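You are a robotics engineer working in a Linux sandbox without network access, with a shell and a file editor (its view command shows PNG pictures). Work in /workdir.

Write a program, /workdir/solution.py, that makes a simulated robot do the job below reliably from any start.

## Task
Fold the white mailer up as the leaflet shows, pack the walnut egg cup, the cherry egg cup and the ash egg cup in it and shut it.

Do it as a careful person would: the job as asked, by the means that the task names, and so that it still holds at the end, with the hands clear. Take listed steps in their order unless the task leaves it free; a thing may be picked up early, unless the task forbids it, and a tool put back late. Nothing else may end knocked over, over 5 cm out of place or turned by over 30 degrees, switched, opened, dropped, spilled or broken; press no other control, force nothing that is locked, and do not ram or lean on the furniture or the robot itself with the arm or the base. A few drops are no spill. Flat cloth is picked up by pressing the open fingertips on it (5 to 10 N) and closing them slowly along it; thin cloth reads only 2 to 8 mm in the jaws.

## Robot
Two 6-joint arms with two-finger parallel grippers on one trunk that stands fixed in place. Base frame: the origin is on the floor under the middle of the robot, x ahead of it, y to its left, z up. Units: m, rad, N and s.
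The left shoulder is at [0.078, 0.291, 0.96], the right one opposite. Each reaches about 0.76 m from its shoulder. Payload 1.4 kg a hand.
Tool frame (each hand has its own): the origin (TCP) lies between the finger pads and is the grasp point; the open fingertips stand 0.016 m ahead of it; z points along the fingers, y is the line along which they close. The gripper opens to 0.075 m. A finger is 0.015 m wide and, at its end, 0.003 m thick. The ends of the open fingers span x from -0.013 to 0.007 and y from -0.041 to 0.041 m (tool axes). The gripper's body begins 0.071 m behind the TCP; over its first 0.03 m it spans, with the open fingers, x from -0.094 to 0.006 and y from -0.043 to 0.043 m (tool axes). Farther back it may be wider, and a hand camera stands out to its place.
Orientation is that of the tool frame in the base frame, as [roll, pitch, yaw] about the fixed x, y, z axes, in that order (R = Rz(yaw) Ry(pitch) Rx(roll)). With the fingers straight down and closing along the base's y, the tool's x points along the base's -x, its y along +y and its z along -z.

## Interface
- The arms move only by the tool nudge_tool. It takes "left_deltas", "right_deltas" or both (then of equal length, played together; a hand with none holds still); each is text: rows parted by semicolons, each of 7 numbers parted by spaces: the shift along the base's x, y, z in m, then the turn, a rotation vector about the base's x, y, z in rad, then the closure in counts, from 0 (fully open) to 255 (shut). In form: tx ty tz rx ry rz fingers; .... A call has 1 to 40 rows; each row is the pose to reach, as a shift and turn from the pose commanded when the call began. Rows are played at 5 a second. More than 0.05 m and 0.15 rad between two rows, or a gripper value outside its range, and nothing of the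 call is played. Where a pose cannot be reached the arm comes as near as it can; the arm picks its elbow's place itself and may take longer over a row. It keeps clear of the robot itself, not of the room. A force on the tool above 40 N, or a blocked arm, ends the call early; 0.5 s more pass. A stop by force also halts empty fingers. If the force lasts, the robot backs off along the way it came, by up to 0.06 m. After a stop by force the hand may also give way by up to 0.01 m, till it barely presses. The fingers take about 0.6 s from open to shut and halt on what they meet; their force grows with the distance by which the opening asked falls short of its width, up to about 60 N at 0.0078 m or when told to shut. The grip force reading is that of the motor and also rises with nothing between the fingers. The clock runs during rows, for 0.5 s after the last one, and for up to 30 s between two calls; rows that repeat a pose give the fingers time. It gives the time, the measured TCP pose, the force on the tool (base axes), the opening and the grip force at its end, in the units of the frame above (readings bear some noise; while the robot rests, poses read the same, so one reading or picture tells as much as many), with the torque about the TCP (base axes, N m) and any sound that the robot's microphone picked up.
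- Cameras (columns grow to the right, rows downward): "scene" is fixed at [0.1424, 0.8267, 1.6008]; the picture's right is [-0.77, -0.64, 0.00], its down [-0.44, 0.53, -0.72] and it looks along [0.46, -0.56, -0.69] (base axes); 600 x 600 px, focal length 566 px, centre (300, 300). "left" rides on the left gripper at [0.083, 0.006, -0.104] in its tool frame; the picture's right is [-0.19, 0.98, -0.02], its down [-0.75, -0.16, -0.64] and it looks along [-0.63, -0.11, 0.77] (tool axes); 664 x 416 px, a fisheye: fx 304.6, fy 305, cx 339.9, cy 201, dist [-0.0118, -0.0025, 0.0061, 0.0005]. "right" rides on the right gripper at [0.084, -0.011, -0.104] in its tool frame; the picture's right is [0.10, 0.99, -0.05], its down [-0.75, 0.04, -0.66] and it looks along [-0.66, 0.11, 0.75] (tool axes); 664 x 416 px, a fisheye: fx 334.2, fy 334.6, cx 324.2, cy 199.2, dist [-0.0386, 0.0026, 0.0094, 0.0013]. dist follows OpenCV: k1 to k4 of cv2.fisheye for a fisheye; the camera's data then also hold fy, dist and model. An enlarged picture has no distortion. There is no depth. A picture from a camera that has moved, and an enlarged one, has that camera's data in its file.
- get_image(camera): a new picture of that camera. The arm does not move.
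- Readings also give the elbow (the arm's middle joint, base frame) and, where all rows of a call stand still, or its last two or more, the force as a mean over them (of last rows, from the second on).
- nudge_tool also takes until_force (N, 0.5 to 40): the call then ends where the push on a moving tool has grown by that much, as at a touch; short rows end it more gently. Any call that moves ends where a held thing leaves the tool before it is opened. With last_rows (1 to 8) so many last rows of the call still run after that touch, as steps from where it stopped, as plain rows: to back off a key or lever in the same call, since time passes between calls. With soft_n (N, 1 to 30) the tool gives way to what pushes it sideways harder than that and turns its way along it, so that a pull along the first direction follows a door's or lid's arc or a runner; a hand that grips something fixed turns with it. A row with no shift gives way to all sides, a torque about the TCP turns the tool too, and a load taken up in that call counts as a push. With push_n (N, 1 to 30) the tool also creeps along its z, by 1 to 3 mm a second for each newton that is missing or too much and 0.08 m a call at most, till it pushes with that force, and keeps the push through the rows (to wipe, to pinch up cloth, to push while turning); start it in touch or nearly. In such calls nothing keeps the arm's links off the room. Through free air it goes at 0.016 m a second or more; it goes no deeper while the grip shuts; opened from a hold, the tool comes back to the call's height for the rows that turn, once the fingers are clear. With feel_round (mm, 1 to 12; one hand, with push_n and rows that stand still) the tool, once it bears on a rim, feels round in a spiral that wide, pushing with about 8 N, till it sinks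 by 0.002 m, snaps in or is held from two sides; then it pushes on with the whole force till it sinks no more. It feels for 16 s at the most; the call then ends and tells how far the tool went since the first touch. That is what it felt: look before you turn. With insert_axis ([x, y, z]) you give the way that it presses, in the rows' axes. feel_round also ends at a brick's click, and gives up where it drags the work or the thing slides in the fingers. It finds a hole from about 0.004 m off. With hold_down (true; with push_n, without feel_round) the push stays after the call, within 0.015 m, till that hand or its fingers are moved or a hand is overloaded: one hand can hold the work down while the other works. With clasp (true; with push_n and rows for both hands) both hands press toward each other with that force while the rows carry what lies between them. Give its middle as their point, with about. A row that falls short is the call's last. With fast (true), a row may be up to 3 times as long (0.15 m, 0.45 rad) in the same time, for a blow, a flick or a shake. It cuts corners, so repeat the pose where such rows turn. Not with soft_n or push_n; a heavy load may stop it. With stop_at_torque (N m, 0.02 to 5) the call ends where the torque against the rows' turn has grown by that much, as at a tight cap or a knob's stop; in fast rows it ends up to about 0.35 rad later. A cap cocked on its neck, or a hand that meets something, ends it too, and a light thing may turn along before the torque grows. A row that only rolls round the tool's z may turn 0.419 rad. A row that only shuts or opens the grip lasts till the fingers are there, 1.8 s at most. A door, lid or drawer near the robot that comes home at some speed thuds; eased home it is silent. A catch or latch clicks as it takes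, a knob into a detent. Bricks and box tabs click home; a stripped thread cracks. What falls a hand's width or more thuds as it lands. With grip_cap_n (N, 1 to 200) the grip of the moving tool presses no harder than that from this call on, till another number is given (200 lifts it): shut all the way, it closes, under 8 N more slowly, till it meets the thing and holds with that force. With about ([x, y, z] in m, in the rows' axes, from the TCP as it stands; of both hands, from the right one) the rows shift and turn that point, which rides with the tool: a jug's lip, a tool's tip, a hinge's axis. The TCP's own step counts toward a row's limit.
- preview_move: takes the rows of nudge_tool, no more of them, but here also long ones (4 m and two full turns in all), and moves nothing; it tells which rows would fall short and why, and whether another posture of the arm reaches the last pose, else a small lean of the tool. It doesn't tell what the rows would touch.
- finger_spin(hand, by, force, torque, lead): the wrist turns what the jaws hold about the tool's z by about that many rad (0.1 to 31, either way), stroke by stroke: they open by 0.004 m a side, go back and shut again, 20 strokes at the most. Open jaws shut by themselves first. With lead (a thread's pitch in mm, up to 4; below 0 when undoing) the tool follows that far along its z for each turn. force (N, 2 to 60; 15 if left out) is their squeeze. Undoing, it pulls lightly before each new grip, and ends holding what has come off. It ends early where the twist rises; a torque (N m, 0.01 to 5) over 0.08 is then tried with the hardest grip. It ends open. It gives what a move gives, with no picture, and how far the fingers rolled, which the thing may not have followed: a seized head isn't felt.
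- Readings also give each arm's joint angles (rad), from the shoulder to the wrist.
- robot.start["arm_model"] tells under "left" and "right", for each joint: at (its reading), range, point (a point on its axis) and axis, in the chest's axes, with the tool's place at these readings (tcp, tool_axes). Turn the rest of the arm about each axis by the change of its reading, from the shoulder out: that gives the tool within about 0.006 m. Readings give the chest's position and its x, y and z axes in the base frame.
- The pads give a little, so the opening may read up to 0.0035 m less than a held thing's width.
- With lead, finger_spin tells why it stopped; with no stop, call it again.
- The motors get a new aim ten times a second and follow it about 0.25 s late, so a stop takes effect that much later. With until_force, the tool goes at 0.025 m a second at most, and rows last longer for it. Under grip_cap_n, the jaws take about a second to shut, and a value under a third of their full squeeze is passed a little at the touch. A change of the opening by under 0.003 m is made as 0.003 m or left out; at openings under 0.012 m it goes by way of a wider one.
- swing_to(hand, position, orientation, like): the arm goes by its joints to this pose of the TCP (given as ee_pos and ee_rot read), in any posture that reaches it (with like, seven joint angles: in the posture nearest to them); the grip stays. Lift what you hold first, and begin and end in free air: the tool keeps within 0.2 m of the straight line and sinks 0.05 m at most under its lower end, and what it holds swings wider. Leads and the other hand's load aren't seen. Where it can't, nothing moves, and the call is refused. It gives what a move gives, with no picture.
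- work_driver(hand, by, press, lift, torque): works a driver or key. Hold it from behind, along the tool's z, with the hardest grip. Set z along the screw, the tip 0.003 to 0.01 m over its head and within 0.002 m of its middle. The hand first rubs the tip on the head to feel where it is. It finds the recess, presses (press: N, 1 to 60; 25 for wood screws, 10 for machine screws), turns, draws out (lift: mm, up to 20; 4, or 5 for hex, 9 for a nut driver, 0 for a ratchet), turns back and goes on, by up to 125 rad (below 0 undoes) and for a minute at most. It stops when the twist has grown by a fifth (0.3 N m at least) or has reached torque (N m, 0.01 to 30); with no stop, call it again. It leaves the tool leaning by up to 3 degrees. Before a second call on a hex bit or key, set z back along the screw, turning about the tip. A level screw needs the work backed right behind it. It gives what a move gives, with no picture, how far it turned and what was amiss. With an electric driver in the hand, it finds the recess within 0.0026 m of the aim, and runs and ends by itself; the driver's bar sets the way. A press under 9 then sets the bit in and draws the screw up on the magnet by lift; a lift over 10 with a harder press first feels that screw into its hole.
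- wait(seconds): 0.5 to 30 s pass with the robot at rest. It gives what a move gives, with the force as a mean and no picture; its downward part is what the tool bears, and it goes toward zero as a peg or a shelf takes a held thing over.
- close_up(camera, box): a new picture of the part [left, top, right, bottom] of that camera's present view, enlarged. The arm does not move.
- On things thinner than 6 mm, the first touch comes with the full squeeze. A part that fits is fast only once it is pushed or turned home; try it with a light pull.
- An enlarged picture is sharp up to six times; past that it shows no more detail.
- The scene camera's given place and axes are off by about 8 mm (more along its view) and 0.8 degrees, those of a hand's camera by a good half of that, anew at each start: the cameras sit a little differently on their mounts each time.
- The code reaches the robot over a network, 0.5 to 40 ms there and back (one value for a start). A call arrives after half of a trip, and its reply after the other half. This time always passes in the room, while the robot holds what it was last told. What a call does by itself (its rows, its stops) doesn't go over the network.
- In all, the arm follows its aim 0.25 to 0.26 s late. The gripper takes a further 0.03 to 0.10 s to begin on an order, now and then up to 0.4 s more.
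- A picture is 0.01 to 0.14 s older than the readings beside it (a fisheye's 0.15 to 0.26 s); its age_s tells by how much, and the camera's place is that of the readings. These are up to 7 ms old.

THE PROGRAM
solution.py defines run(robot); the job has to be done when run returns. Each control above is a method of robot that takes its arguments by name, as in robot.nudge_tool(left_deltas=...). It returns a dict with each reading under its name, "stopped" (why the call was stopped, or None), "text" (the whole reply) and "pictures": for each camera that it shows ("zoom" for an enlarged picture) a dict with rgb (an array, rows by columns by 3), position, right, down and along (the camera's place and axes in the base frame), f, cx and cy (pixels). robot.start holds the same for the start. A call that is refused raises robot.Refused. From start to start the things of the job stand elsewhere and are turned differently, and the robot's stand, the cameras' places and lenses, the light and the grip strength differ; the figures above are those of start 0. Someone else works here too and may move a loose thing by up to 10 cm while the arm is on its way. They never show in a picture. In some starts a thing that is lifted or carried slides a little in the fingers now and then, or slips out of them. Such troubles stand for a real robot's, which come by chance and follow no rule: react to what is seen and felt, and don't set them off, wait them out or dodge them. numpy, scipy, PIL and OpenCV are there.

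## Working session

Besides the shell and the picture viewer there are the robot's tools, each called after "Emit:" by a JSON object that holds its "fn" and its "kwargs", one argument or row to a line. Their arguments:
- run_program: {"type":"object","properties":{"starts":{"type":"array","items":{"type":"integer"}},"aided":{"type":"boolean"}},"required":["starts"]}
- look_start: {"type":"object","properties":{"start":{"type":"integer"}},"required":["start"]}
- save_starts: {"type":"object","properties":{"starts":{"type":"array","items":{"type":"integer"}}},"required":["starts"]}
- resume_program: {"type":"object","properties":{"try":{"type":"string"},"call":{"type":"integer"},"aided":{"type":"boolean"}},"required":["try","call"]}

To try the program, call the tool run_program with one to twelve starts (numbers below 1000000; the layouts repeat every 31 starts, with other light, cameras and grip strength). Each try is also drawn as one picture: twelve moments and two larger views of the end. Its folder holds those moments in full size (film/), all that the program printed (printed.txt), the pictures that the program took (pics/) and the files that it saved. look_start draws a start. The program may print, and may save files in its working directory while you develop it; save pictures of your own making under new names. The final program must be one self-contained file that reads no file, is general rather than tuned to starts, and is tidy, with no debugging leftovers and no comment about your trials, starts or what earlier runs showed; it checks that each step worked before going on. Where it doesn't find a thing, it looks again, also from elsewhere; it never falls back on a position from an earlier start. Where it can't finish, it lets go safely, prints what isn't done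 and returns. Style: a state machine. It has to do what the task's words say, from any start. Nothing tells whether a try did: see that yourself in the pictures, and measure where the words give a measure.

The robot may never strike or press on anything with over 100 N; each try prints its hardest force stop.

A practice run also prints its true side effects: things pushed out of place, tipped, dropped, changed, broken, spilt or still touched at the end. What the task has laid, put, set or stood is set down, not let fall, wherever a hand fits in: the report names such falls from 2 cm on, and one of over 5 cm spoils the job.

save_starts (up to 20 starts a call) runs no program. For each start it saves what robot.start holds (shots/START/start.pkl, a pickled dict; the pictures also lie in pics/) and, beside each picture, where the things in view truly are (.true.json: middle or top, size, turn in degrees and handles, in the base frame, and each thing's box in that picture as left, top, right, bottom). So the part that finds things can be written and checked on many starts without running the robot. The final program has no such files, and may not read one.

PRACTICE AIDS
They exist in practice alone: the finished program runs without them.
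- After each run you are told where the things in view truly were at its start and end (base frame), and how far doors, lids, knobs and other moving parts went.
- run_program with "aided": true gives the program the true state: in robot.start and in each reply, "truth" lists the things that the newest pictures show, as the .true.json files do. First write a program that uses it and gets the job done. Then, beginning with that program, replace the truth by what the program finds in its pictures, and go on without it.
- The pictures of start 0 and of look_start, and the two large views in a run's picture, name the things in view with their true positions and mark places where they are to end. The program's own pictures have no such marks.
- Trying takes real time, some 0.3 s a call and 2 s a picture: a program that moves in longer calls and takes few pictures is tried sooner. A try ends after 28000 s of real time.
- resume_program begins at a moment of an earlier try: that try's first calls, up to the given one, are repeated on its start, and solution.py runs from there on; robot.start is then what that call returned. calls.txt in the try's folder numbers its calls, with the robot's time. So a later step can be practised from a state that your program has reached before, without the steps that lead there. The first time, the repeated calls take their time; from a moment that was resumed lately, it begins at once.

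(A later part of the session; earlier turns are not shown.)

```bash
cd /workdir && cat src/60_hands.py src/65_moves.py
```

```text
# ---------------------------------------------------------------- what the hands can do

Key = namedtuple("Key", "way mailer touching")
Plan = namedtuple("Plan", "margin option q swept")
Task = namedtuple("Task", "side motion options brace holds roll during", defaults=(None, (), 0, slice(None)))
Team = namedtuple("Team", "margin work held")


def leaning(toward, degrees, camera):
    """Tool axes with the fingers down, the hand leaning toward one side and its camera on another."""
    return turn(np.cross(Z, unit(toward)), degrees) @ axes(-Z, camera)


def attitude(side, toward, lean, camera):
    """The same in the mailer's axes, for either side: bearings count from outward (0) by the front (90)."""
    outward, sense = X * SIGN[side], -SIGN[side]
    return leaning(turn(Z, sense * toward) @ outward, lean, turn(Z, sense * camera) @ outward)


def tip_at(point, r, tip=TIP):
    return pose(point - r @ tip, r)


def withdrawn(key, distance):
    return key._replace(way=Way(key.way.pose @ pose(-distance * Z), key.way.gap, pace=15))


def moving(crease):
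    return [name for name, carried in zip(NAMES, CARRIED[crease]) if carried]


def backed(mailer, name, spot, r, finger=0):
    """The shut hand (axes r), or one finger of it, with its tip behind a spot of a panel and just touching it."""
    placed = mailer.placement(name)
    tool = tip_at(apply(placed, [spot[0], spot[1], 0]), r)
    skin = np.where(FINGER_SKIN * Y * finger < 0, 0, FINGER_SKIN)
    skin = apply(invert(placed) @ tool, skin)
    under = panel_at(skin)
    return shifted(tool, -skin[under == NAMES.index(name), 2].max(initial=0) * placed[:3, 2])


def caged(mailer, name, spot, r, slack=0.0):
    """The jaws round a folded crease: one fingertip on a spot of the flap, the other finger behind its parent."""
    parent = PANELS[name].parent
    across = r[:, 1] @ mailer.placement(parent)[:3, 2]
    tool = backed(mailer, name, spot, r, np.sign(across))
    face = apply(invert(mailer.placement(parent)) @ tool, FINGER_SKIN * [1, 0, 1])
    over = (panel_at(face) == NAMES.index(parent)) | (FINGER_SKIN[:, 2] == TIP[2])
    gap = np.clip(face[over, 2].max() / abs(across) + slack, 0, OPEN)
    return Key(Way(tool @ pose(-np.sign(across) * gap / 2 * Y), gap, pace=5), mailer, moving(parent))


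class Hands(Rig):
    """Plans motions for one or both hands, holds the mailer and moves it about."""
    ENOUGH, TIGHT = 8.0, -3.0

    def rate(self, side, keys, option=None):
        """How much room an arm has all through a motion; None if it can't make it."""
        arm, margin, swept, first = self.arms[side], 99.0, [], None
        for way, mailer, touching in keys:
            q = self.posture(side, way.pose)
            if q is None:
                return None
            loaded = q + arm.give(q, np.array(way.force, float))
            if (loaded < arm.chain.limits[:, 0]).any() or (loaded > arm.chain.limits[:, 1]).any():
                return None
            first = q if first is None else first
            balls = arm.chain.balls(q, way.gap)
            margin = min(margin, self.room(balls) - 4, mailer.gap(balls, touching))
            margin = min(margin, self.elbow_room(arm.nominal.balls(loaded, way.gap)))
            if way.force[2] < -3:
                margin = min(margin, self.bench.depth(apply(way.pose, TIP)) - 3)
            swept.append(balls)
            if margin < self.TIGHT:
                return None
        return Plan(margin, option, first, np.array(swept))

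    def plans(self, side, motion, options, others=None, count=1):
        """The first options under which a motion has room enough, else the roomiest."""
        found = []
        for option in options:
            plan = self.rate(side, motion(*option), option)
            if plan and others is not None:
                plan = plan._replace(margin=min(plan.margin, ball_gap(np.vstack(plan.swept), others) - 10))
            found += [plan] if plan else []
            if sum(p.margin >= self.ENOUGH for p in found) >= count:
                break
        return sorted(found, key=lambda p: -min(p.margin, self.ENOUGH))[:count]

    def park(self, side):
        self.let_go(side)
        spot = [240, -SIGN[side] * 560, self.mailer.frame[2, 3] + 220]
        self.travel(side, self.posture(side, pose(spot, leaning(-X, 15, -X))), self.arms[side].gap)

    def vantage(self, side, target, worth, ranges=(190, 330), count=25):
        """Takes a hand to where worth(view, q) is highest among random views of a target."""
        self.let_go(side)
        arm, found = self.arms[side], []
        other = self.arms[OTHER[side]].balls()
        view, home = View(self.first_pictures[side]), (arm.chain.points[0] - target) * [1, 1, 0]
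        for _ in range(2500):
            lean, roll = self.random.normal(0, 75, 2)
            r = leaning(turn(Z, lean) @ home, self.random.uniform(0, 60), turn(Z, roll) @ home)
            sight = r @ arm.mount[:3, :3] @ unit([self.random.uniform(-0.4, 0.4), self.random.uniform(-0.3, 0.05), 1])
            tool = tip_at(target - self.random.uniform(*ranges) * sight, r, arm.mount[:3, 3])
            q = self.posture(side, tool) if tool[2, 3] > self.mailer.frame[2, 3] + 75 + self.caution else None
            if q is None:
                continue
            balls = arm.chain.balls(q, OPEN)
            if min(self.room(balls), min(self.mailer.gap(balls), ball_gap(balls, other) - 10) - self.caution) > 15:
                view.put(tool @ arm.mount, np.vstack([balls, other]))
                found.append((worth(view, q), q))
                if len(found) == count:
                    break
        if not found:
            raise Trouble(f"the {side} hand finds no place to look from")
        self.travel(side, max(found, key=lambda entry: entry[0])[1], OPEN)

    def inspect(self, side, names=()):
        """Looks at the mailer from where its place and some creases show best."""
        arm = self.arms[side]

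        def worth(view, q):
            pivot = arm.chain.forward(q)[0][:3, 3]
            fit = Fit(view, self.mailer, pivot, np.diag([25] * 3 + [0.0004] * 3), self.doubt)
            edges = Outline(view, self.mailer)
            jacobian = fit.jacobian(edges) * np.where(edges.free, 0.6, 0.3)[:, None]
            doubt = np.degrees(np.sqrt(np.diag(np.linalg.inv(jacobian.T @ jacobian + fit.prior))[5:]))
            return (min(edges.free.sum(), 300) / 100 - sum(np.log(0.6 + doubt[NAMES.index(name)]) for name in names)
                    - 0.15 * np.linalg.norm(q - arm.q))

        for attempt in range(4):
            self.doubt.update({name: max(self.doubt[name], 4) for name in names})
            self.vantage(side, apply(self.mailer.frame, [0, 20, 40]), worth, (250, 370))
            fit = self.locate(side)
            if fit and (attempt or fit.found.mean() > 0.74 and all(self.doubt[name] < 2.5 for name in names)):
                return
            if not fit:
                self.locate("scene")
        raise Trouble("the mailer doesn't look as it should")

    def follow(self, side, keys):
        if not self.move(side, *(key.way for key in keys)):
            raise Trouble(f"the {side} hand was stopped")

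    def hold(self, side, brace, plan):
        self.let_go(side)
        self.travel(side, plan.q, brace(side, *plan.option)[0].way.gap)
        self.settle(side)
        self.locate(side)
        keys = brace(side, *plan.option)
        self.holding[side] = plan.option, keys[0].way.gap
        self.follow(side, keys)
        self.expect({name: min(a, 90) for name, a in keys[-1].mailer.angles.items() if a != self.mailer.angles[name]}, 3)

    def let_go(self, side):
        if side in self.holding:
            gap = self.holding.pop(side)[1]
            tool = self.arms[side].tool()
            self.move(side, Way(tool), Way(tool, gap / 2), Way(tool, gap), Way(tool @ pose(-15 * Z), gap),
                      Way(tool @ pose(-48 * Z), gap, pace=15))

    def rolling(self, side, tool, degrees):
        """Where a holding hand goes to lift the other hand's side of the mailer."""
        return Way(self.mailer.rolled(OTHER[side], degrees).frame @ invert(self.mailer.frame) @ tool)

    def arrange(self, task):
        """The roomiest plans for a task's working and holding hand."""
        helper, best = OTHER[task.side], Team(-99, None, None)
        kept = self.holding.get(helper, [None])[0]
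        for work in self.plans(task.side, task.motion, task.options, count=3 if task.brace else 1):
            if not task.brace:
                return Team(work.margin, work, None)
            states = [key.mailer for key in task.motion(*work.option)[task.during]]

            def holding(*option):
                keys = task.brace(helper, *option)
                way, mailer, touching = keys[-1]
                mine = {name: a for name, a in mailer.angles.items() if a != self.mailer.angles[name]}
                keys += [Key(self.rolling(helper, way.pose, task.roll), mailer.rolled(task.side, task.roll), touching)]
                return keys + [Key(way, mailer.folded(state.angles | mine), touching) for state in states[::-2]]

            holds = sorted(task.holds, key=lambda option: option != kept)
            for held in self.plans(helper, holding, holds, np.vstack(work.swept[task.during])):
                if min(work.margin, held.margin) > best.margin:
                    best = Team(min(work.margin, held.margin), work, held)
            if best.margin >= min(self.ENOUGH, work.margin):
                break
        return best

    def prepare(self, task):
        """Has the holding hand take hold and the working hand go to its start; gives the motion's keys."""
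        side, helper = task.side, OTHER[task.side]
        margin, work, held = self.arrange(task)
        if margin < self.TIGHT:
            raise Trouble("the arms have no room")
        self.let_go(side)
        if not held:
            if helper in self.holding or ball_gap(self.arms[helper].balls(), np.vstack(work.swept)) < 40:
                self.park(helper)
        elif self.holding.get(helper, [None])[0] != held.option:
            if ball_gap(self.arms[side].balls(), np.vstack(held.swept)) < 40:
                self.park(side)
            self.hold(helper, task.brace, held)
        self.travel(side, work.q, task.motion(*work.option)[0].way.gap)
        self.settle(side)
        self.locate(side)
        return task.motion(*work.option)

    def leeway(self, mailer, shifts=np.zeros(3)):
        """How far a mailer stays from the things on the table and from tipping over its edge."""
        points = place(mailer.placements(), EDGE_PANEL[::4], EDGE_POINT[::4]) + shifts[..., None, :]
        free = self.bench.clearance(points)
        for foot in self.cups:
            free = np.minimum(free, np.linalg.norm((points - foot)[..., :2], axis=-1) - 30)
        return np.minimum(free.min(-1), self.bench.depth(points.mean(-2)) - 50)

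    def best_place(self, frames, tasks):
        """The first of the frames in which all tasks have room, else the roomiest; and its margin."""
        mailer, best = self.mailer, (self.TIGHT, None)
        for frame in frames:
            self.mailer, margin = Mailer(frame, mailer.angles), 99
            if frame is mailer.frame or self.leeway(self.mailer) > 12:
                for task in tasks:
                    margin = min(margin, self.arrange(task).margin) if margin > best[0] else margin
                best = (margin, frame) if margin > best[0] else best
                if best[0] > (1.5 if frame is mailer.frame else 4):
                    break
        self.mailer = mailer
        return best

    def path(self, goal):
        """Frames in which the mailer passes the things on the table on its way to a goal."""
        start, frames, aside = self.mailer.frame, [], np.zeros(3)
        middle = apply(invert(start), place(self.mailer.placements(), EDGE_PANEL, EDGE_POINT).mean(0))
        shift, angle = apply(goal, middle) - apply(start, middle), np.degrees(difference(goal, start)[5])
        count = int(np.ceil(max(abs(angle) / 6, np.linalg.norm(shift) / 15, 1)))
        shifts = level(np.mgrid[-160:161:8, -160:161:8].reshape(2, -1).T, 0)
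        ends = [self.leeway(Mailer(frame, self.mailer.angles)) for frame in (start, goal)]
        for k in range(1, count):
            frame = shifted(about(apply(start, middle), turn(Z, angle * k / count)) @ start, shift * k / count)
            need = min(20, ends[0] + 5 * k, ends[1] + 5 * (count - k))
            lack = np.maximum(need - self.leeway(Mailer(frame, self.mailer.angles), shifts), 0)
            aside = shifts[np.argmin(8 * lack + np.linalg.norm(shifts - aside * (1 - 1 / (count - k + 1)), axis=1))]
            frames.append(shifted(frame, aside))
        return frames + [goal]


class Moves(Hands):
    """The motions that fold the mailer, each as a list of keys."""

    def pressing(self, side, spot, toward, lean, camera):
        """The shut fingertips press on a spot of the flat card."""
        r = attitude(side, toward, lean, camera)
        corner = TIP + X * 6 * np.clip(-8 * r[2, 0], -1, 1)
        tool = self.mailer.frame @ tip_at([SIGN[side] * spot[0], spot[1], CARD], r, corner)
        ways = [Way(shifted(tool, Z * 70), pace=25), Way(shifted(tool, Z * 10), pace=15), Way(tool, pace=5),
                Way(tool, force=-18 * Z)]
        return [Key(way, self.mailer, ()) for way in ways]

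    def dragging(self, side, spot, lean, frames):
        """The shut fingertips press on the flat card and slide it through the frames."""
        home = (self.arms[side].chain.points[0] - apply(frames[0], [*spot, 0])) * [1, 1, 0]
        r = leaning(-SIGN[side] * Y, lean, home)
        tools = [tip_at(apply(frame, [*spot, CARD]), r, TIP + X * 6 * np.clip(-8 * r[2, 0], -1, 1)) for frame in frames]
        ways = [Way(shifted(tools[0], Z * 60), pace=25), Way(shifted(tools[0], Z * 8), pace=15), Way(tools[0], pace=4)]
        return [Key(way, self.mailer, ()) for way in ways + [Way(tool, force=-8 * Z) for tool in tools]]

    def pinching(self, side, name, states, spot, heading, flip):
        """The jaws pass round a panel, shut and lead it through the states; the grip is given as for the right side."""
        s = SIGN[side]
        along = turn(Z, 90 + s * (heading - 90)) @ X
        middle = 2 * CARD if name.endswith("outer") else CARD / 2
        grip = tip_at([s * spot[0], spot[1], middle], axes(along, s * flip * np.cross(Z, along)))
        tools = [state.placement(name) @ grip for state in states]
        tools[0] = tip_at(apply(tools[0], TIP), tools[1][:3, :3])
        ways = [Way(tools[0] @ pose(-45 * Z), 36, pace=15), Way(tools[0], 36), Way(tools[0], 14)] + [Way(t) for t in tools]
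        touching = moving(name) + [PANELS[name].parent] + [other for other in NAMES if other.endswith("ear")]
        return [Key(way, state, touching) for way, state in zip(ways, states[:1] * 3 + states)]

    def clamping(self, side, name, angles, spot, heading, flip, down):
        """The jaws pinch an upright panel, set some creases by it and bear down."""
        keys = self.pinching(side, name, [self.mailer, self.mailer.folded(angles)], spot, heading, flip)
        return keys + [keys[-1]._replace(way=keys[-1].way._replace(force=-down * Z))]

    def forking(self, x, toward, tilt, lean, goal):
        """One open finger reaches under the overhanging front wall and folds it up."""
        r = turn(X, lean) @ leaning(toward * X, tilt, toward * X)
        corner = TIP + [6 * np.sign(tilt), -OPEN / 2 * np.sign(r[1, 1]), 0]
        frame, panel, down = self.mailer.frame, PANELS["front"], turn(X, lean) @ -Z

        def key(angle, push=0.0, off=(0, 0, 0), pace=4):
            out = turn(panel.axis, angle) @ panel.out
            point = panel.at + x * X + WALL * out + 9 * (down if angle < 90 - lean else -out) + off
            force = -push * out + np.cross(panel.axis, out) * 1.2 * (angle > 0 and not np.any(off))
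            return Key(Way(frame @ tip_at(point, r, corner), OPEN, frame[:3, :3] @ force, pace),
                       self.mailer.folded({"front": angle}), moving("front"))

        return [key(0, off=[0, -10, 40], pace=15), key(0, off=[0, -10, 0], pace=8), key(0, 3), key(15, 3), key(30, 2), key(45, 1),
                key(65), key(90), key(goal), key(70, off=[0, -3, 3]), key(70, off=[0, -6, 50], pace=12)]

    def sweeping(self, crease, spot, angles, first, last):
        """The shut fingers push a panel round its crease, while the hand turns from one attitude to another."""
        keys = []
        for share, angle in zip(np.linspace(0, 1, len(angles)), angles):
            state = self.mailer.folded({crease: angle})
            r = self.mailer.frame[:3, :3] @ rotvec(share * logrot(last @ first.T)) @ first
            keys.append(Key(Way(backed(state, crease, spot, r), pace=6), state, [crease]))
        return [Key(Way(keys[0].way.pose @ pose(-65 * Z), pace=15), self.mailer, ())] + keys

    def swinging(self, side, spot, heading, first, middle, last):
        """The jaws pinch a wing of the rolled blank and swing the back wall over by it."""
        name = side + " wing"
        states = [self.mailer.rolled(side, 12).folded({name: first})] * 2
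        for back, lid in ((20, 0), (55, -12), (85, -22), (110, -32), (130, -42), (150, -52), (82, -15)):
            wing = np.interp(back, [20, 60, 105], [max(12, first), middle, last])
            states.append(self.mailer.folded({"back": back, "lid": lid, name: wing}))
        keys = self.pinching(side, name, states, spot, heading, 1)
        for k, key in enumerate(keys[6:-1], 6):
            force = key.mailer.placement("back")[:3, 2] * key.mailer.angles["back"] / 50
            keys[k] = key._replace(way=key.way._replace(force=force))
        return keys + [withdrawn(keys[-1], 48)]

    def wiping(self, side, tilt):
        """The fingers scoop up a side flap; one keeps the outer wall upright while the other rolls the inner wall in."""
        s, keys = SIGN[side], []
        names = [f"{side} {part}" for part in ("outer", "top", "inner", "front ear", "back ear")]
        for x, z, lean, gap, inward, down, outer, inner in (
                (235, 80, 55, 0, 0, 0, 0, 0), (222, 30, 55, 0, 0, 0, 0, 0), (183, 32, 55, 0, 0, 0, 20, 0),
                (174, 42, 55, 0, 0, 0, 28, 0), (158, 60, 45, 10, 0, 0, 45, 0), (128, 90, 30, 48, 0, 0, 68, 4),
                (88, 96, 30, 48, 0.5, 0, 85, 10), (60, 83, 30, 52, 1, 1, 90, 25), (48, 57, 30, 54, 0, 1.5, 90, 45),
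                (59, 29, 15, 38, 0, 1.5, 90, 67), (68, 18, 0, 28, 0, 2, 90, 80), (70, 6, 0, 26, 0, 2, 90, 82)):
            r = turn(Y, s * lean) @ attitude(side, 90, tilt, 90)
            tool = self.mailer.frame @ tip_at([s * x, -5, z], r, TIP + [6, -gap / 2 * np.sign(r[0, 1]) * s, 0])
            way = Way(tool, gap, self.mailer.frame[:3, :3] @ [-s * inward, 0, -down], 5)
            keys.append(Key(way, self.mailer.folded(dict(zip(names, (outer, inner, inner)))), names))
        return keys

    def twisting(self, side, name, path, spot, heading):
        """The jaws pinch a flap of the lid and lead it along a path of lid and flap angles."""
        states = [self.mailer.folded({"lid": lid, name: max(flap, min(self.mailer.angles[name], 60))}) for lid, flap in path]
        keys = self.pinching(side, name, [self.mailer] + states, spot, heading, 1)
        return keys + [withdrawn(keys[-1], 48)]

    def squeezing(self, side, goal, heading, lean, flip):
        """The jaws squeeze a wing toward the lid."""
        name, s = side + " wing", SIGN[side]
        along, now = turn(Z, 90 + s * (heading - 90)) @ X, self.mailer.angles[name]
        r = self.mailer.placement("lid")[:3, :3] @ turn(Y, s * lean) @ axes(along, s * flip * np.cross(Z, along))
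        steps = [(now - 20, 22), (now, 18), (max(now, 90), 14), (125, 8), (goal, 0), (120, 8), (90, 20)]
        keys = [caged(self.mailer.folded({name: angle}), name, (s * 116, 185), r, slack) for angle, slack in steps]
        return [withdrawn(keys[0], 30)] + keys + [withdrawn(keys[-1], 50)]

    def shutting(self, side, tilt, flip, lean, caught):
        """A fingertip on the tuck flap raises the lid; the jaws lead the flap in; the rear finger pushes the lid home."""
        lid, tuck = self.mailer.angles["lid"], self.mailer.angles["tuck"]

        def hand(turned):
            return self.mailer.frame[:3, :3] @ turn(X, turned) @ attitude(side, 0, tilt, 90 - 90 * flip)

        keys = []
        for a, b, slack, force in ((lid, tuck - 20, 25, 0), (lid, tuck, 20, 0), (lid, 85, 20, 1.5), (5, 85, 20, 1.5),
                                   (caught, 85, 10, 1.5), (caught, 105, 5, 2), (caught, 118, 0, 2), (50, 118, -1, 1),
                                   (64, 118, -1, 0), (77, 118, -1, 0)):
            key = caged(self.mailer.folded({"lid": a, "tuck": b}), "tuck", (0, 256), hand(lean + max(a - caught, 0)), slack)
            keys.append(key._replace(way=key.way._replace(force=-force * key.mailer.placement("lid")[:3, 1])))
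        rear, gap = np.sign(hand(0)[:, 1] @ self.mailer.frame[:3, 1]), key.way.gap
        spot = apply(invert(key.mailer.placement("lid")) @ key.way.pose, TIP + rear * gap / 2 * Y)
        for angle, turned, more, force in ((77, lean + 65 - caught, 3, 0.5), (77, 22, 7, 1), (77, 12, 13, 1), (79, 12, 26, 1),
                                           (90, 12, 26, 1), (90, 12, 26, 6)):
            state = self.mailer.folded({"lid": angle, "tuck": 90})
            tool = backed(state, "lid", spot, hand(turned), rear) @ pose(-rear * (gap + more) / 2 * Y)
            keys.append(Key(Way(tool, gap + more, -force * Z, 4), state, ()))
        return [key._replace(touching=NAMES) for key in [withdrawn(keys[0], 30)] + keys]

    def gripping(self, foot, roll, lean, gap):
        """The open jaws come down round a cup."""
        toward = turn(Z, roll) @ X
        tool = pose(foot + CUP_GRIP * Z, leaning(toward, lean, toward))
        return [Key(Way(shifted(tool, up * Z), gap, pace=pace), self.mailer, ()) for up, pace in ((70, 15), (30, 10), (0, 6))]
```

```bash
cd /workdir && cat src/68_tasks.py src/70_job.py dev/y1.py dev/dbg.py mk.sh res.sh
```

```text
class Tasks(Moves):
    """Each fold as a motion with its options, and the ways to hold the mailer meanwhile."""
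    TRAY_HOLDS = [("front", {"front": 94}, (x, -95), heading, -1, 7) for x, heading in ((45, 135), (35, 145), (45, 125))]

    def presses(self, *spots):
        return [(spot, toward, lean, camera) for lean in (25, 38, 12) for spot in spots for toward in (30, 0, 65)
                for camera in (90, 45, 135)]

    def fork_task(self, side):
        s = SIGN[side]
        options = [(s * 50, s * toward, tilt * toward, lean, 112) for lean in (11, 5) for toward in (1, -1) for tilt in (15, 30)]
        return Task(side, self.forking, options, self.pressing, self.presses((50, -15), (70, 10)))

    def front_task(self, side):
        def motion(lean, camera):
            r = turn(X, 12) @ attitude(side, 0, lean, camera)
            return self.sweeping("front", (SIGN[side] * 60, -100), np.linspace(self.mailer.angles["front"] - 15, 165, 9), r, r)

        options = [(lean, camera) for lean in (25, 35, 15) for camera in (0, 180)]
        return Task(side, motion, options, self.pressing, self.presses((50, 25), (70, 35)))

    def back_tasks(self, side):
        """While the wing is taken, the front wall is held; while the wall is swung, the flat card."""
        options = [(spot, heading, *wing) for wing in ((15, 0, -15), (15, 5, -8))
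                   for spot, heading in (((95, 190), 195), ((95, 190), 180), ((90, 165), 195))]
        pinches = [("front", {}, (45, -80), heading, -1, 0) for heading in (110, 125, 140)]
        task = Task(side, functools.partial(self.swinging, side), options, self.clamping, pinches, 12, slice(6))
        return [task, task._replace(brace=self.pressing, holds=self.presses((130, -20)), roll=0, during=slice(5, None))]

    def ear_task(self, side, wall):
        name = f"{side} {wall} ear"

        def motion(first, last):
            return self.sweeping(name, (SIGN[side] * 130, 72 if wall == "back" else -72),
                                 np.linspace(self.mailer.angles[name] - 20, 155, 7), attitude(side, *first), attitude(side, *last))

        options = {"front": [((toward, 30, camera), (20, 32, 80)) for camera in (10, 30) for toward in (40, 20, 0)],
                   "back": [((25, 52, 118), (75, 40, 95)), ((25, 52, 118), (55, 36, 95)), ((15, 42, 100), (40, 33, 95))]}
        holds = [("front", {"front": 76}, (45, -92), heading, -1, 4) for heading in (110, 125, 135)]
        return Task(side, motion, options[wall], self.clamping, holds)

    def wall_task(self, side, first):
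        other = OTHER[side]
        holds = [(other + " outer", {}, (112, 0), heading, 1, 8) for heading in (160, 145, 175)]
        if first:
            ear = other + " back ear"
            holds = [(ear, {"back": 90, ear: 90}, (122, 93), heading, 1, 8) for heading in (235, 225, 245)]
        return Task(side, functools.partial(self.wiping, side), [(20,), (10,), (30,)], self.clamping, holds, 11)

    def wing_task(self, side):
        path = [(8, 0), (8, 30), (8, 60), (8, 90), (8, 115), (4, 62)]
        return Task(side, functools.partial(self.twisting, side, side + " wing", path, (106, 188)), [(225,), (210,), (240,)],
                    self.clamping, self.TRAY_HOLDS)

    def squeeze_task(self, side, goal):
        options = [(heading, lean, flip) for lean in (10, 0, -10) for heading in (210, 225) for flip in (1, -1)]
        return Task(side, functools.partial(self.squeezing, side, goal), options, self.clamping, self.TRAY_HOLDS)

    def tuck_task(self, side):
        path = [(0, 20), (-25, 60), (-45, 95), (-60, 115), (-33, 62)]
        return Task(side, functools.partial(self.twisting, side, "tuck", path, (25, 252)), [(225,), (240,), (255,)],
                    self.clamping, self.TRAY_HOLDS)

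    def shut_task(self, side):
        options = [(tilt, 1, lean, caught) for lean in (8, 0, 16) for caught in (38, 30) for tilt in (45, 30, 15)]
        return Task(side, functools.partial(self.shutting, side), options, self.clamping, self.TRAY_HOLDS, 0, slice(5))


# ---------------------------------------------------------------- the job

class Job(Tasks):

    def calibrate_mount(self, side):
        """Finds the hand camera's true place from its own fingertips, seen against the blank."""
        arm = self.arms[side]
        tips = np.array([[6, s * (OPEN / 2 + 0.8), 16] for s in (-1, 1)])

        def worth(view, q):
            eye = view.camera[:3, 3]
            around = view.project(apply(arm.chain.forward(q)[0], tips))[:, None] + np.mgrid[-50:51:20, -50:51:20].reshape(2, -1).T
            return np.isfinite(cast(self.mailer.placements(), eye, view.rays(around.reshape(-1, 2))).min(0)).mean() \
                - 0.01 * np.linalg.norm(q - arm.q)

        for _ in range(4):
            self.vantage(side, apply(self.mailer.frame, 20 * Y), worth, (230, 330), 50)
            view = self.view(side)
            pixels = [find_fingertip(view, p) for p in apply(arm.tool(), tips)]
            if all(p is not None for p in pixels):
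                fit = least_squares(lambda d: (view.project(apply(arm.tool(), tips - d)) - pixels).ravel(), np.zeros(3))
                if np.abs(fit.fun).max() < 2.5 and np.linalg.norm(fit.x) < 32:
                    arm.mount = shifted(arm.mount, fit.x)
                    view.camera = arm.tool() @ arm.mount
                    return view
        raise Trouble(f"the {side} camera doesn't show the fingertips")

    def calibrate(self, side):
        arm = self.arms[side]
        self.park(OTHER[side])
        good = bool(self.fit(side, self.calibrate_mount(side)))

        def worth(view, q):
            spread = self.belief.expect(side, arm.chain.sensitivity(q), arm.chain.forward(q)[0][:3, 3])[1]
            return np.linalg.slogdet(spread)[1] + min(len(Outline(view, self.mailer).index), 330) / 15

        for _ in range(9):
            self.vantage(side, apply(self.mailer.frame, 20 * Y), worth, (200, 350))
            good += bool(self.look(side))
            if good == 5:
                return
        raise Trouble(f"the {side} camera doesn't show the mailer")


VERBOSE = False
def experiment(g):
    kept = []
    _f = Rig.fit
    def keepfit(self, camera, view):
        fit = _f(self, camera, view)
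        if fit: kept.append((camera, view, invert(self.mailer.frame) @ view.camera))
        return fit
    Rig.fit = keepfit
    def views():
        for _, v, rel in kept: v.camera = g.mailer.frame @ rel
        return [v for _, v, _ in kept]
    v = g.view("scene", g.first_pictures["scene"])
    sc, f = find_blank(v, range(680, 820, 30)); g.belief.put(f); g.mailer = Mailer(f); g.fit("scene", v)
    g.bench = Bench(views(), g.mailer.frame)
    for s in SIDES: g.park(s)
    g.look("scene"); g.bench = Bench(views(), g.mailer.frame)
    for s in SIDES:
        g.calibrate(s); say("mount", g.arms[s].mount[:3, 3])
    g.caution = 0
    g.bench = Bench(views(), g.mailer.frame); say("edge", g.bench.point, g.bench.inward * 57.3)
    mark(g, "calibrated")
    extra = []
    for dy in (-250, -380, -510):
        y = g.mailer.frame[1, 3] + dy; b = g.bench
        target = b.point + 150 * b.inward + y * np.cross(Z, b.inward)
        g.vantage("right", target, lambda view, q: unit(view.camera[:3, 3] - target)[2] + view.shows(level(target[:2] + np.mgrid[-120:121:60, -150:151:50].reshape(2, -1).T, b.height)).mean(), (270, 330))
        extra.append(("right", g.view("right")))
    g.park("right"); g.look("scene")
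    v = kept[-1][1]; c = v.project(b.point + 150 * b.inward + (g.mailer.frame[1, 3] - 330) * np.cross(Z, b.inward)); h = 75
    extra.append(("scene", g.view("scene", g.robot.close_up(camera="scene", box=[int(c[0] - h), int(c[1] - h), int(c[0] + h), int(c[1] + h)])["pictures"]["zoom"])))
    views()
    pack = lambda v: {k: (x.astype(np.uint8) if k == "rgb" else x) for k, x in v.__dict__.items() if k not in ("pale", "soft")}
    pickle.dump(dict(fitted=[(c, pack(v)) for c, v, _ in kept], extra=[(c, pack(v)) for c, v in extra], frame=g.mailer.frame, truth=g.robot.truth), open("survey.pkl", "wb"))
# ---- development harness
import pickle, time, os, builtins, traceback
np.set_printoptions(precision=1, suppress=True, linewidth=200)
_out = open("out.txt", "w")
def say(*a): builtins.print(*a, file=_out, flush=True)
LONG = {"front": "front wall", "back": "back wall", "lid": "lid", "tuck": "tuck flap"}
for _s in SIDES: LONG.update({_s + " front ear": _s + " front ear", _s + " back ear": _s + " back ear", _s + " outer": _s + " outer wall", _s + " top": _s + " wall top", _s + " inner": _s + " inner wall", _s + " wing": _s + " lid wing"})
def short(n): return n if " " not in n else "".join(w[0] for w in n.split())
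class Spy:
    def __init__(self, robot):
        self.r, self.start, self.Refused, self.n, self.last, self.truth, self.age = robot, robot.start, robot.Refused, 0, robot.start, {}, {}
        self.moved = 0
    def note(self, r):
        for t in r.get("truth") or []:
            n = t["name"].replace("white mailer ", ""); self.truth[n] = t; self.age[n] = self.n
    def __getattr__(self, name):
        def call(**kw):
            r = getattr(self.r, name)(**kw); self.n += 1; self.last = r; self.note(r); self.moved = self.moved if name in ("get_image", "close_up") else self.n
            odd = [l[-170:] for l in r["text"].split("\n") if any(w in l for w in ("reach", "sound", "heard", "click", "thud", "stopped", "blocked"))]
            if odd: say("   !!", self.n, *odd)
            return r
        return call
def tell(g, tag="", side=None):
    r = g.robot; m = r.truth.get("white mailer"); f = g.mailer.frame; s = ""
    if side:
        a = g.arms[side]; s = f"{side[0]} tip={apply(invert(f) @ a.tool(), TIP)} aim={apply(invert(f) @ a.aimed(), TIP)} F={(f[:3,:3].T @ a.force).round(0)} o={a.opening:.0f} "
    if m: s += f"box={(np.array(m['centre']) * 1000).round().astype(int)},{m['yaw']:.0f},{m['tilt']} "
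    if not side: s += f"est={f[:3,3]},{g.mailer.yaw():.1f} "
    for n in NAMES[1:]:
        t = r.truth.get(LONG[n]); fresh = t is not None and r.age[LONG[n]] >= r.moved; e = g.mailer.angles[n]
        key = (round(t['now']) if fresh else None, None if side else round(e))
        old = g.__dict__.setdefault("told", {}).get(n, (0, 0))
        if any(k is not None and abs(k - o) > 1 for k, o in zip(key, old)) or (fresh and not side and abs(t['now'] - e) > 3):
            s += f" {short(n)}=" + (f"{t['now']:.0f}" if fresh else "?") + ("" if side else f"/{e:.0f}" + (f"~{g.doubt[n]:.0f}" if g.doubt[n] > 2 else ""))
            g.told[n] = tuple(o if k is None else k for k, o in zip(key, old))
    say(f"[{r.n}] {tag} {s}")
def overlay(view, mailer, name):
    im = cv2.resize(view.rgb[:, :, ::-1].astype(np.uint8), None, fx=1, fy=1)
    o = Outline(view, mailer)
    for p, w in zip(o.pixel, o.found()):
        cv2.circle(im, tuple(np.round(p * 8).astype(int)), 6, (0, 200, 0) if w > .4 else (0, 0, 255), -1, cv2.LINE_AA, 3)
    cv2.imwrite(name + ".jpg", im, [cv2.IMWRITE_JPEG_QUALITY, 92])
_fit = Rig.fit
def _spy_fit(self, camera, view, *a):
    name = f"v{self.robot.n:03d}{camera[0]}"
    pickle.dump(dict(camera=camera, view={k: (v.astype(np.uint8) if k == "rgb" else v) for k, v in view.__dict__.items() if k not in ("pale", "soft")}, state=freeze(self), truth=self.robot.truth, age={k: self.robot.n - v for k, v in self.robot.age.items()}), open(name + ".pkl", "wb"))
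    if CHEAT: cheat(self)
    t0 = time.time(); fit = _fit(self, camera, view, *a)
    overlay(view, self.mailer, name)
    tell(self, f"look {camera[0]} " + (f"{fit.found.mean():.2f}x{len(fit.found)}" if fit else "FAILED") + f" {time.time()-t0:.1f}s")
    return fit
Rig.fit = _spy_fit
def freeze(g):
    d = {k: v for k, v in g.__dict__.items() if k not in ("robot", "arms", "belief", "mailer", "heard", "bench", "album")}
    d["bench"] = g.bench and {k: v for k, v in g.bench.__dict__.items() if k != "free"}
    d["first_pictures"] = {c: {**p, "rgb": np.shape(p["rgb"])} for c, p in g.first_pictures.items()}
    return dict(rest=d, mean=g.belief.mean, cover=g.belief.cover, angles=g.mailer.angles,
                arms={s: {k: v for k, v in a.__dict__.items() if k not in ("chain", "nominal")} for s, a in g.arms.items()},
                chains={s: a.nominal.__dict__ for s, a in g.arms.items()})
def thaw(cls, robot, d):
    g = cls.__new__(cls); g.cups = []; g.__dict__.update(d["rest"]); g.robot, g.heard, g.belief, g.arms = robot, "", Belief(), {}
    g.belief.mean, g.belief.cover = d["mean"].copy(), d["cover"].copy(); g.mailer = Mailer(g.belief.frame(), d["angles"])
    for s in SIDES:
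        a = g.arms[s] = Arm.__new__(Arm); a.lost = a.laden = False; a.__dict__.update(d["arms"][s]); a.nominal = Chain.__new__(Chain); a.nominal.__dict__.update(d["chains"][s])
    b = g.bench = Bench.__new__(Bench); g.album = []
    b.__dict__.update(d["rest"].get("bench") or dict(height=746., point=np.array([275., 0, 746]), inward=unit([1, -.08, 0]), taken=(CELLS[..., 0] > 590) & (np.abs(CELLS[..., 1] - 70) > 165)))
    b.free = ndimage.distance_transform_edt(~b.taken) * CELL
    g.recalibrate()
    g.first_pictures = {c: {**p, "rgb": np.zeros(p["rgb"], np.uint8)} for c, p in g.first_pictures.items()}
    return g
def mark(g, tag):
    pickle.dump(freeze(g), open(f"state_{g.robot.n}.pkl", "wb")); say(f"=== MARK {tag} call {g.robot.n}")
def zoom(g, radius=190, height=50):
    v = View(g.first_pictures["scene"]); v.camera = moved(v.given, g.belief["scene"]); p = g.mailer.frame[:3, 3] + Z * height
    c = v.project(p); h = v.focal[0] * radius / np.linalg.norm(p - v.camera[:3, 3]); c = np.clip(c, h, 600 - h)
    pic = g.robot.close_up(camera="scene", box=[int(c[0] - h), int(c[1] - h), int(c[0] + h), int(c[1] + h)])["pictures"]["zoom"]
    cv2.imwrite(f"z{g.robot.n:03d}.jpg", np.asarray(pic["rgb"])[:, :, ::-1])
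    return pic

_plans = Hands.plans
def _spy_plans(self, side, motion, options, others=None, count=1):
    t0 = time.time(); r = _plans(self, side, motion, options, others, count)
    if VERBOSE: say("     plan", side[0], [(round(p.margin), tuple(o for o in p.option if not isinstance(o, np.ndarray))) for p in r[:2]], f"{time.time()-t0:.1f}s")
    return r
Hands.plans = _spy_plans
VERBOSE = True
CHEAT = False
def stepwise(g, side, keys, tag="", first=0):
    for i, k in enumerate(keys):
        if i < first: continue
        g.move(side, *([kk.way for kk in keys[:i + 1]] if i == first else [k.way])); tell(g, f"{tag}{i}", side)
def run(robot):
    spy = Spy(robot)
    if RESUME:
        import base64, zlib
        g = thaw(Job, spy, pickle.loads(zlib.decompress(base64.b64decode(RESUME[1])))); spy.n = RESUME[0]
    else:
        g = Job(spy)
    spy.note(robot.start)
    try:
        experiment(g)
    except Exception:
        say('\n'.join(l[:170] for l in traceback.format_exc().split('\n') if '^^' not in l and '~~' not in l)[-900:])
    try: mark(g, "end")
    except Exception as e: say("no mark", e)
def begin(g):
    m = g.robot.truth["white mailer"]
< truncated lines 254-259 >
    mark(g, "calibrated")

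def cheat(g):
    r = g.robot
    g.expect({n: r.truth[LONG[n]]["now"] for n in NAMES[1:] if LONG[n] in r.truth and r.age[LONG[n]] >= r.moved}, 1.0)
def peek(g, side, radius=200):
    g.belief.loosen(3, 2); pic = zoom(g, radius); v = g.view(side); cheat(g); g.fit(side, v); cheat(g)
def ang(g, *names):
    """true angles of some creases, by zooming on them until they are listed"""
    out = []
    for n in names:
        r = g.robot
        if r.age.get(LONG[n], -9) < r.moved:
            v = View(g.first_pictures["scene"]); v.camera = moved(v.given, g.belief["scene"])
            c = v.project(apply(g.mailer.placement(n), [*PANELS[n].outline.mean(0), 0]))
            r.close_up(camera="scene", box=[int(c[0] - 14), int(c[1] - 14), int(c[0] + 14), int(c[1] + 14)])
        for cam in SIDES:
            if r.age.get(LONG[n], -9) < r.moved: r.get_image(camera=cam)
        out.append(f"{short(n)}={r.truth[LONG[n]]['now']:.0f}" if r.age.get(LONG[n], -9) >= r.moved else short(n) + "=?")
    return " ".join(out)
def cups_as_things(g):
    g.things = np.array([[*np.array(t["centre"]) * 1000, 28] for n, t in g.robot.truth.items() if n.endswith("egg cup") and "centre" in t] + [[0, 0, 0, 1]])
def why(g, side, keys, others=None):
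    arm = g.arms[side]; out = []
    for way, m, t in keys:
        q = arm.nominal.guess(way.pose); lim = arm.nominal.limits
        sl = np.minimum(q - lim[:, 0], lim[:, 1] - q); sl[2] = min(sl[2], q[2] - .6); p = g.posture(side, way.pose)
        if p is None: out.append(f"j{sl.argmin()}:{np.degrees(sl.min()):.0f}!"); continue
        b = arm.chain.balls(p, way.gap); body = b[b[:, 3] > 9]
        v = dict(table=(body[:, 2] - body[:, 3]).min() - g.mailer.frame[2, 3], plat=g.elbow_room(b), things=g.bench.gap(b), cups=ball_gap(b, g.cup_balls()), card=m.gap(b, t), arm=ball_gap(b, others) if others is not None else 99)
        n = min(v, key=v.get); out.append(f"{n} {v[n]:.0f}")
    return ", ".join(out)
def snap(g, side, name): cv2.imwrite(name + ".jpg", np.asarray(g.robot.get_image(camera=side)["pictures"][side]["rgb"])[:, :, ::-1])
def closeup(g, side, point, radius, name):
    v = g.view(side); p = apply(g.mailer.frame, point); c = v.project(p); h = v.focal[0] * radius / np.linalg.norm(p - v.camera[:3, 3])
    pic = g.robot.close_up(camera=side, box=[int(c[0] - 1.6 * h), int(c[1] - h), int(c[0] + 1.6 * h), int(c[1] + h)])["pictures"]["zoom"]
    cv2.imwrite(name + ".jpg", np.asarray(pic["rgb"])[:, :, ::-1], [cv2.IMWRITE_JPEG_QUALITY, 95])
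#!/bin/bash
# ./mk.sh dev/eN.py [runs/X/state_N.pkl]  -> solution.py with the debug harness
cd /workdir; cat src/*.py dev/dbg.py "$1" > solution.py
if [ -n "$2" ]; then python3 -c "
import sys,base64,zlib,re
f=sys.argv[1]; print('RESUME = (%s, %r)'%(re.search(r'state_(\d+)',f)[1],base64.b64encode(zlib.compress(open(f,'rb').read())).decode()))" $2 >> solution.py; else echo "RESUME = None" >> solution.py; fi
python3 -m py_compile solution.py
#!/bin/bash
cd /workdir; d=$(./last.sh); cat $d/out.txt; python3 tmp/mont.py tmp/m.png ${2:-3} ${3:-0.7} $(ls $d/${1:-[yz]}*.jpg)
```

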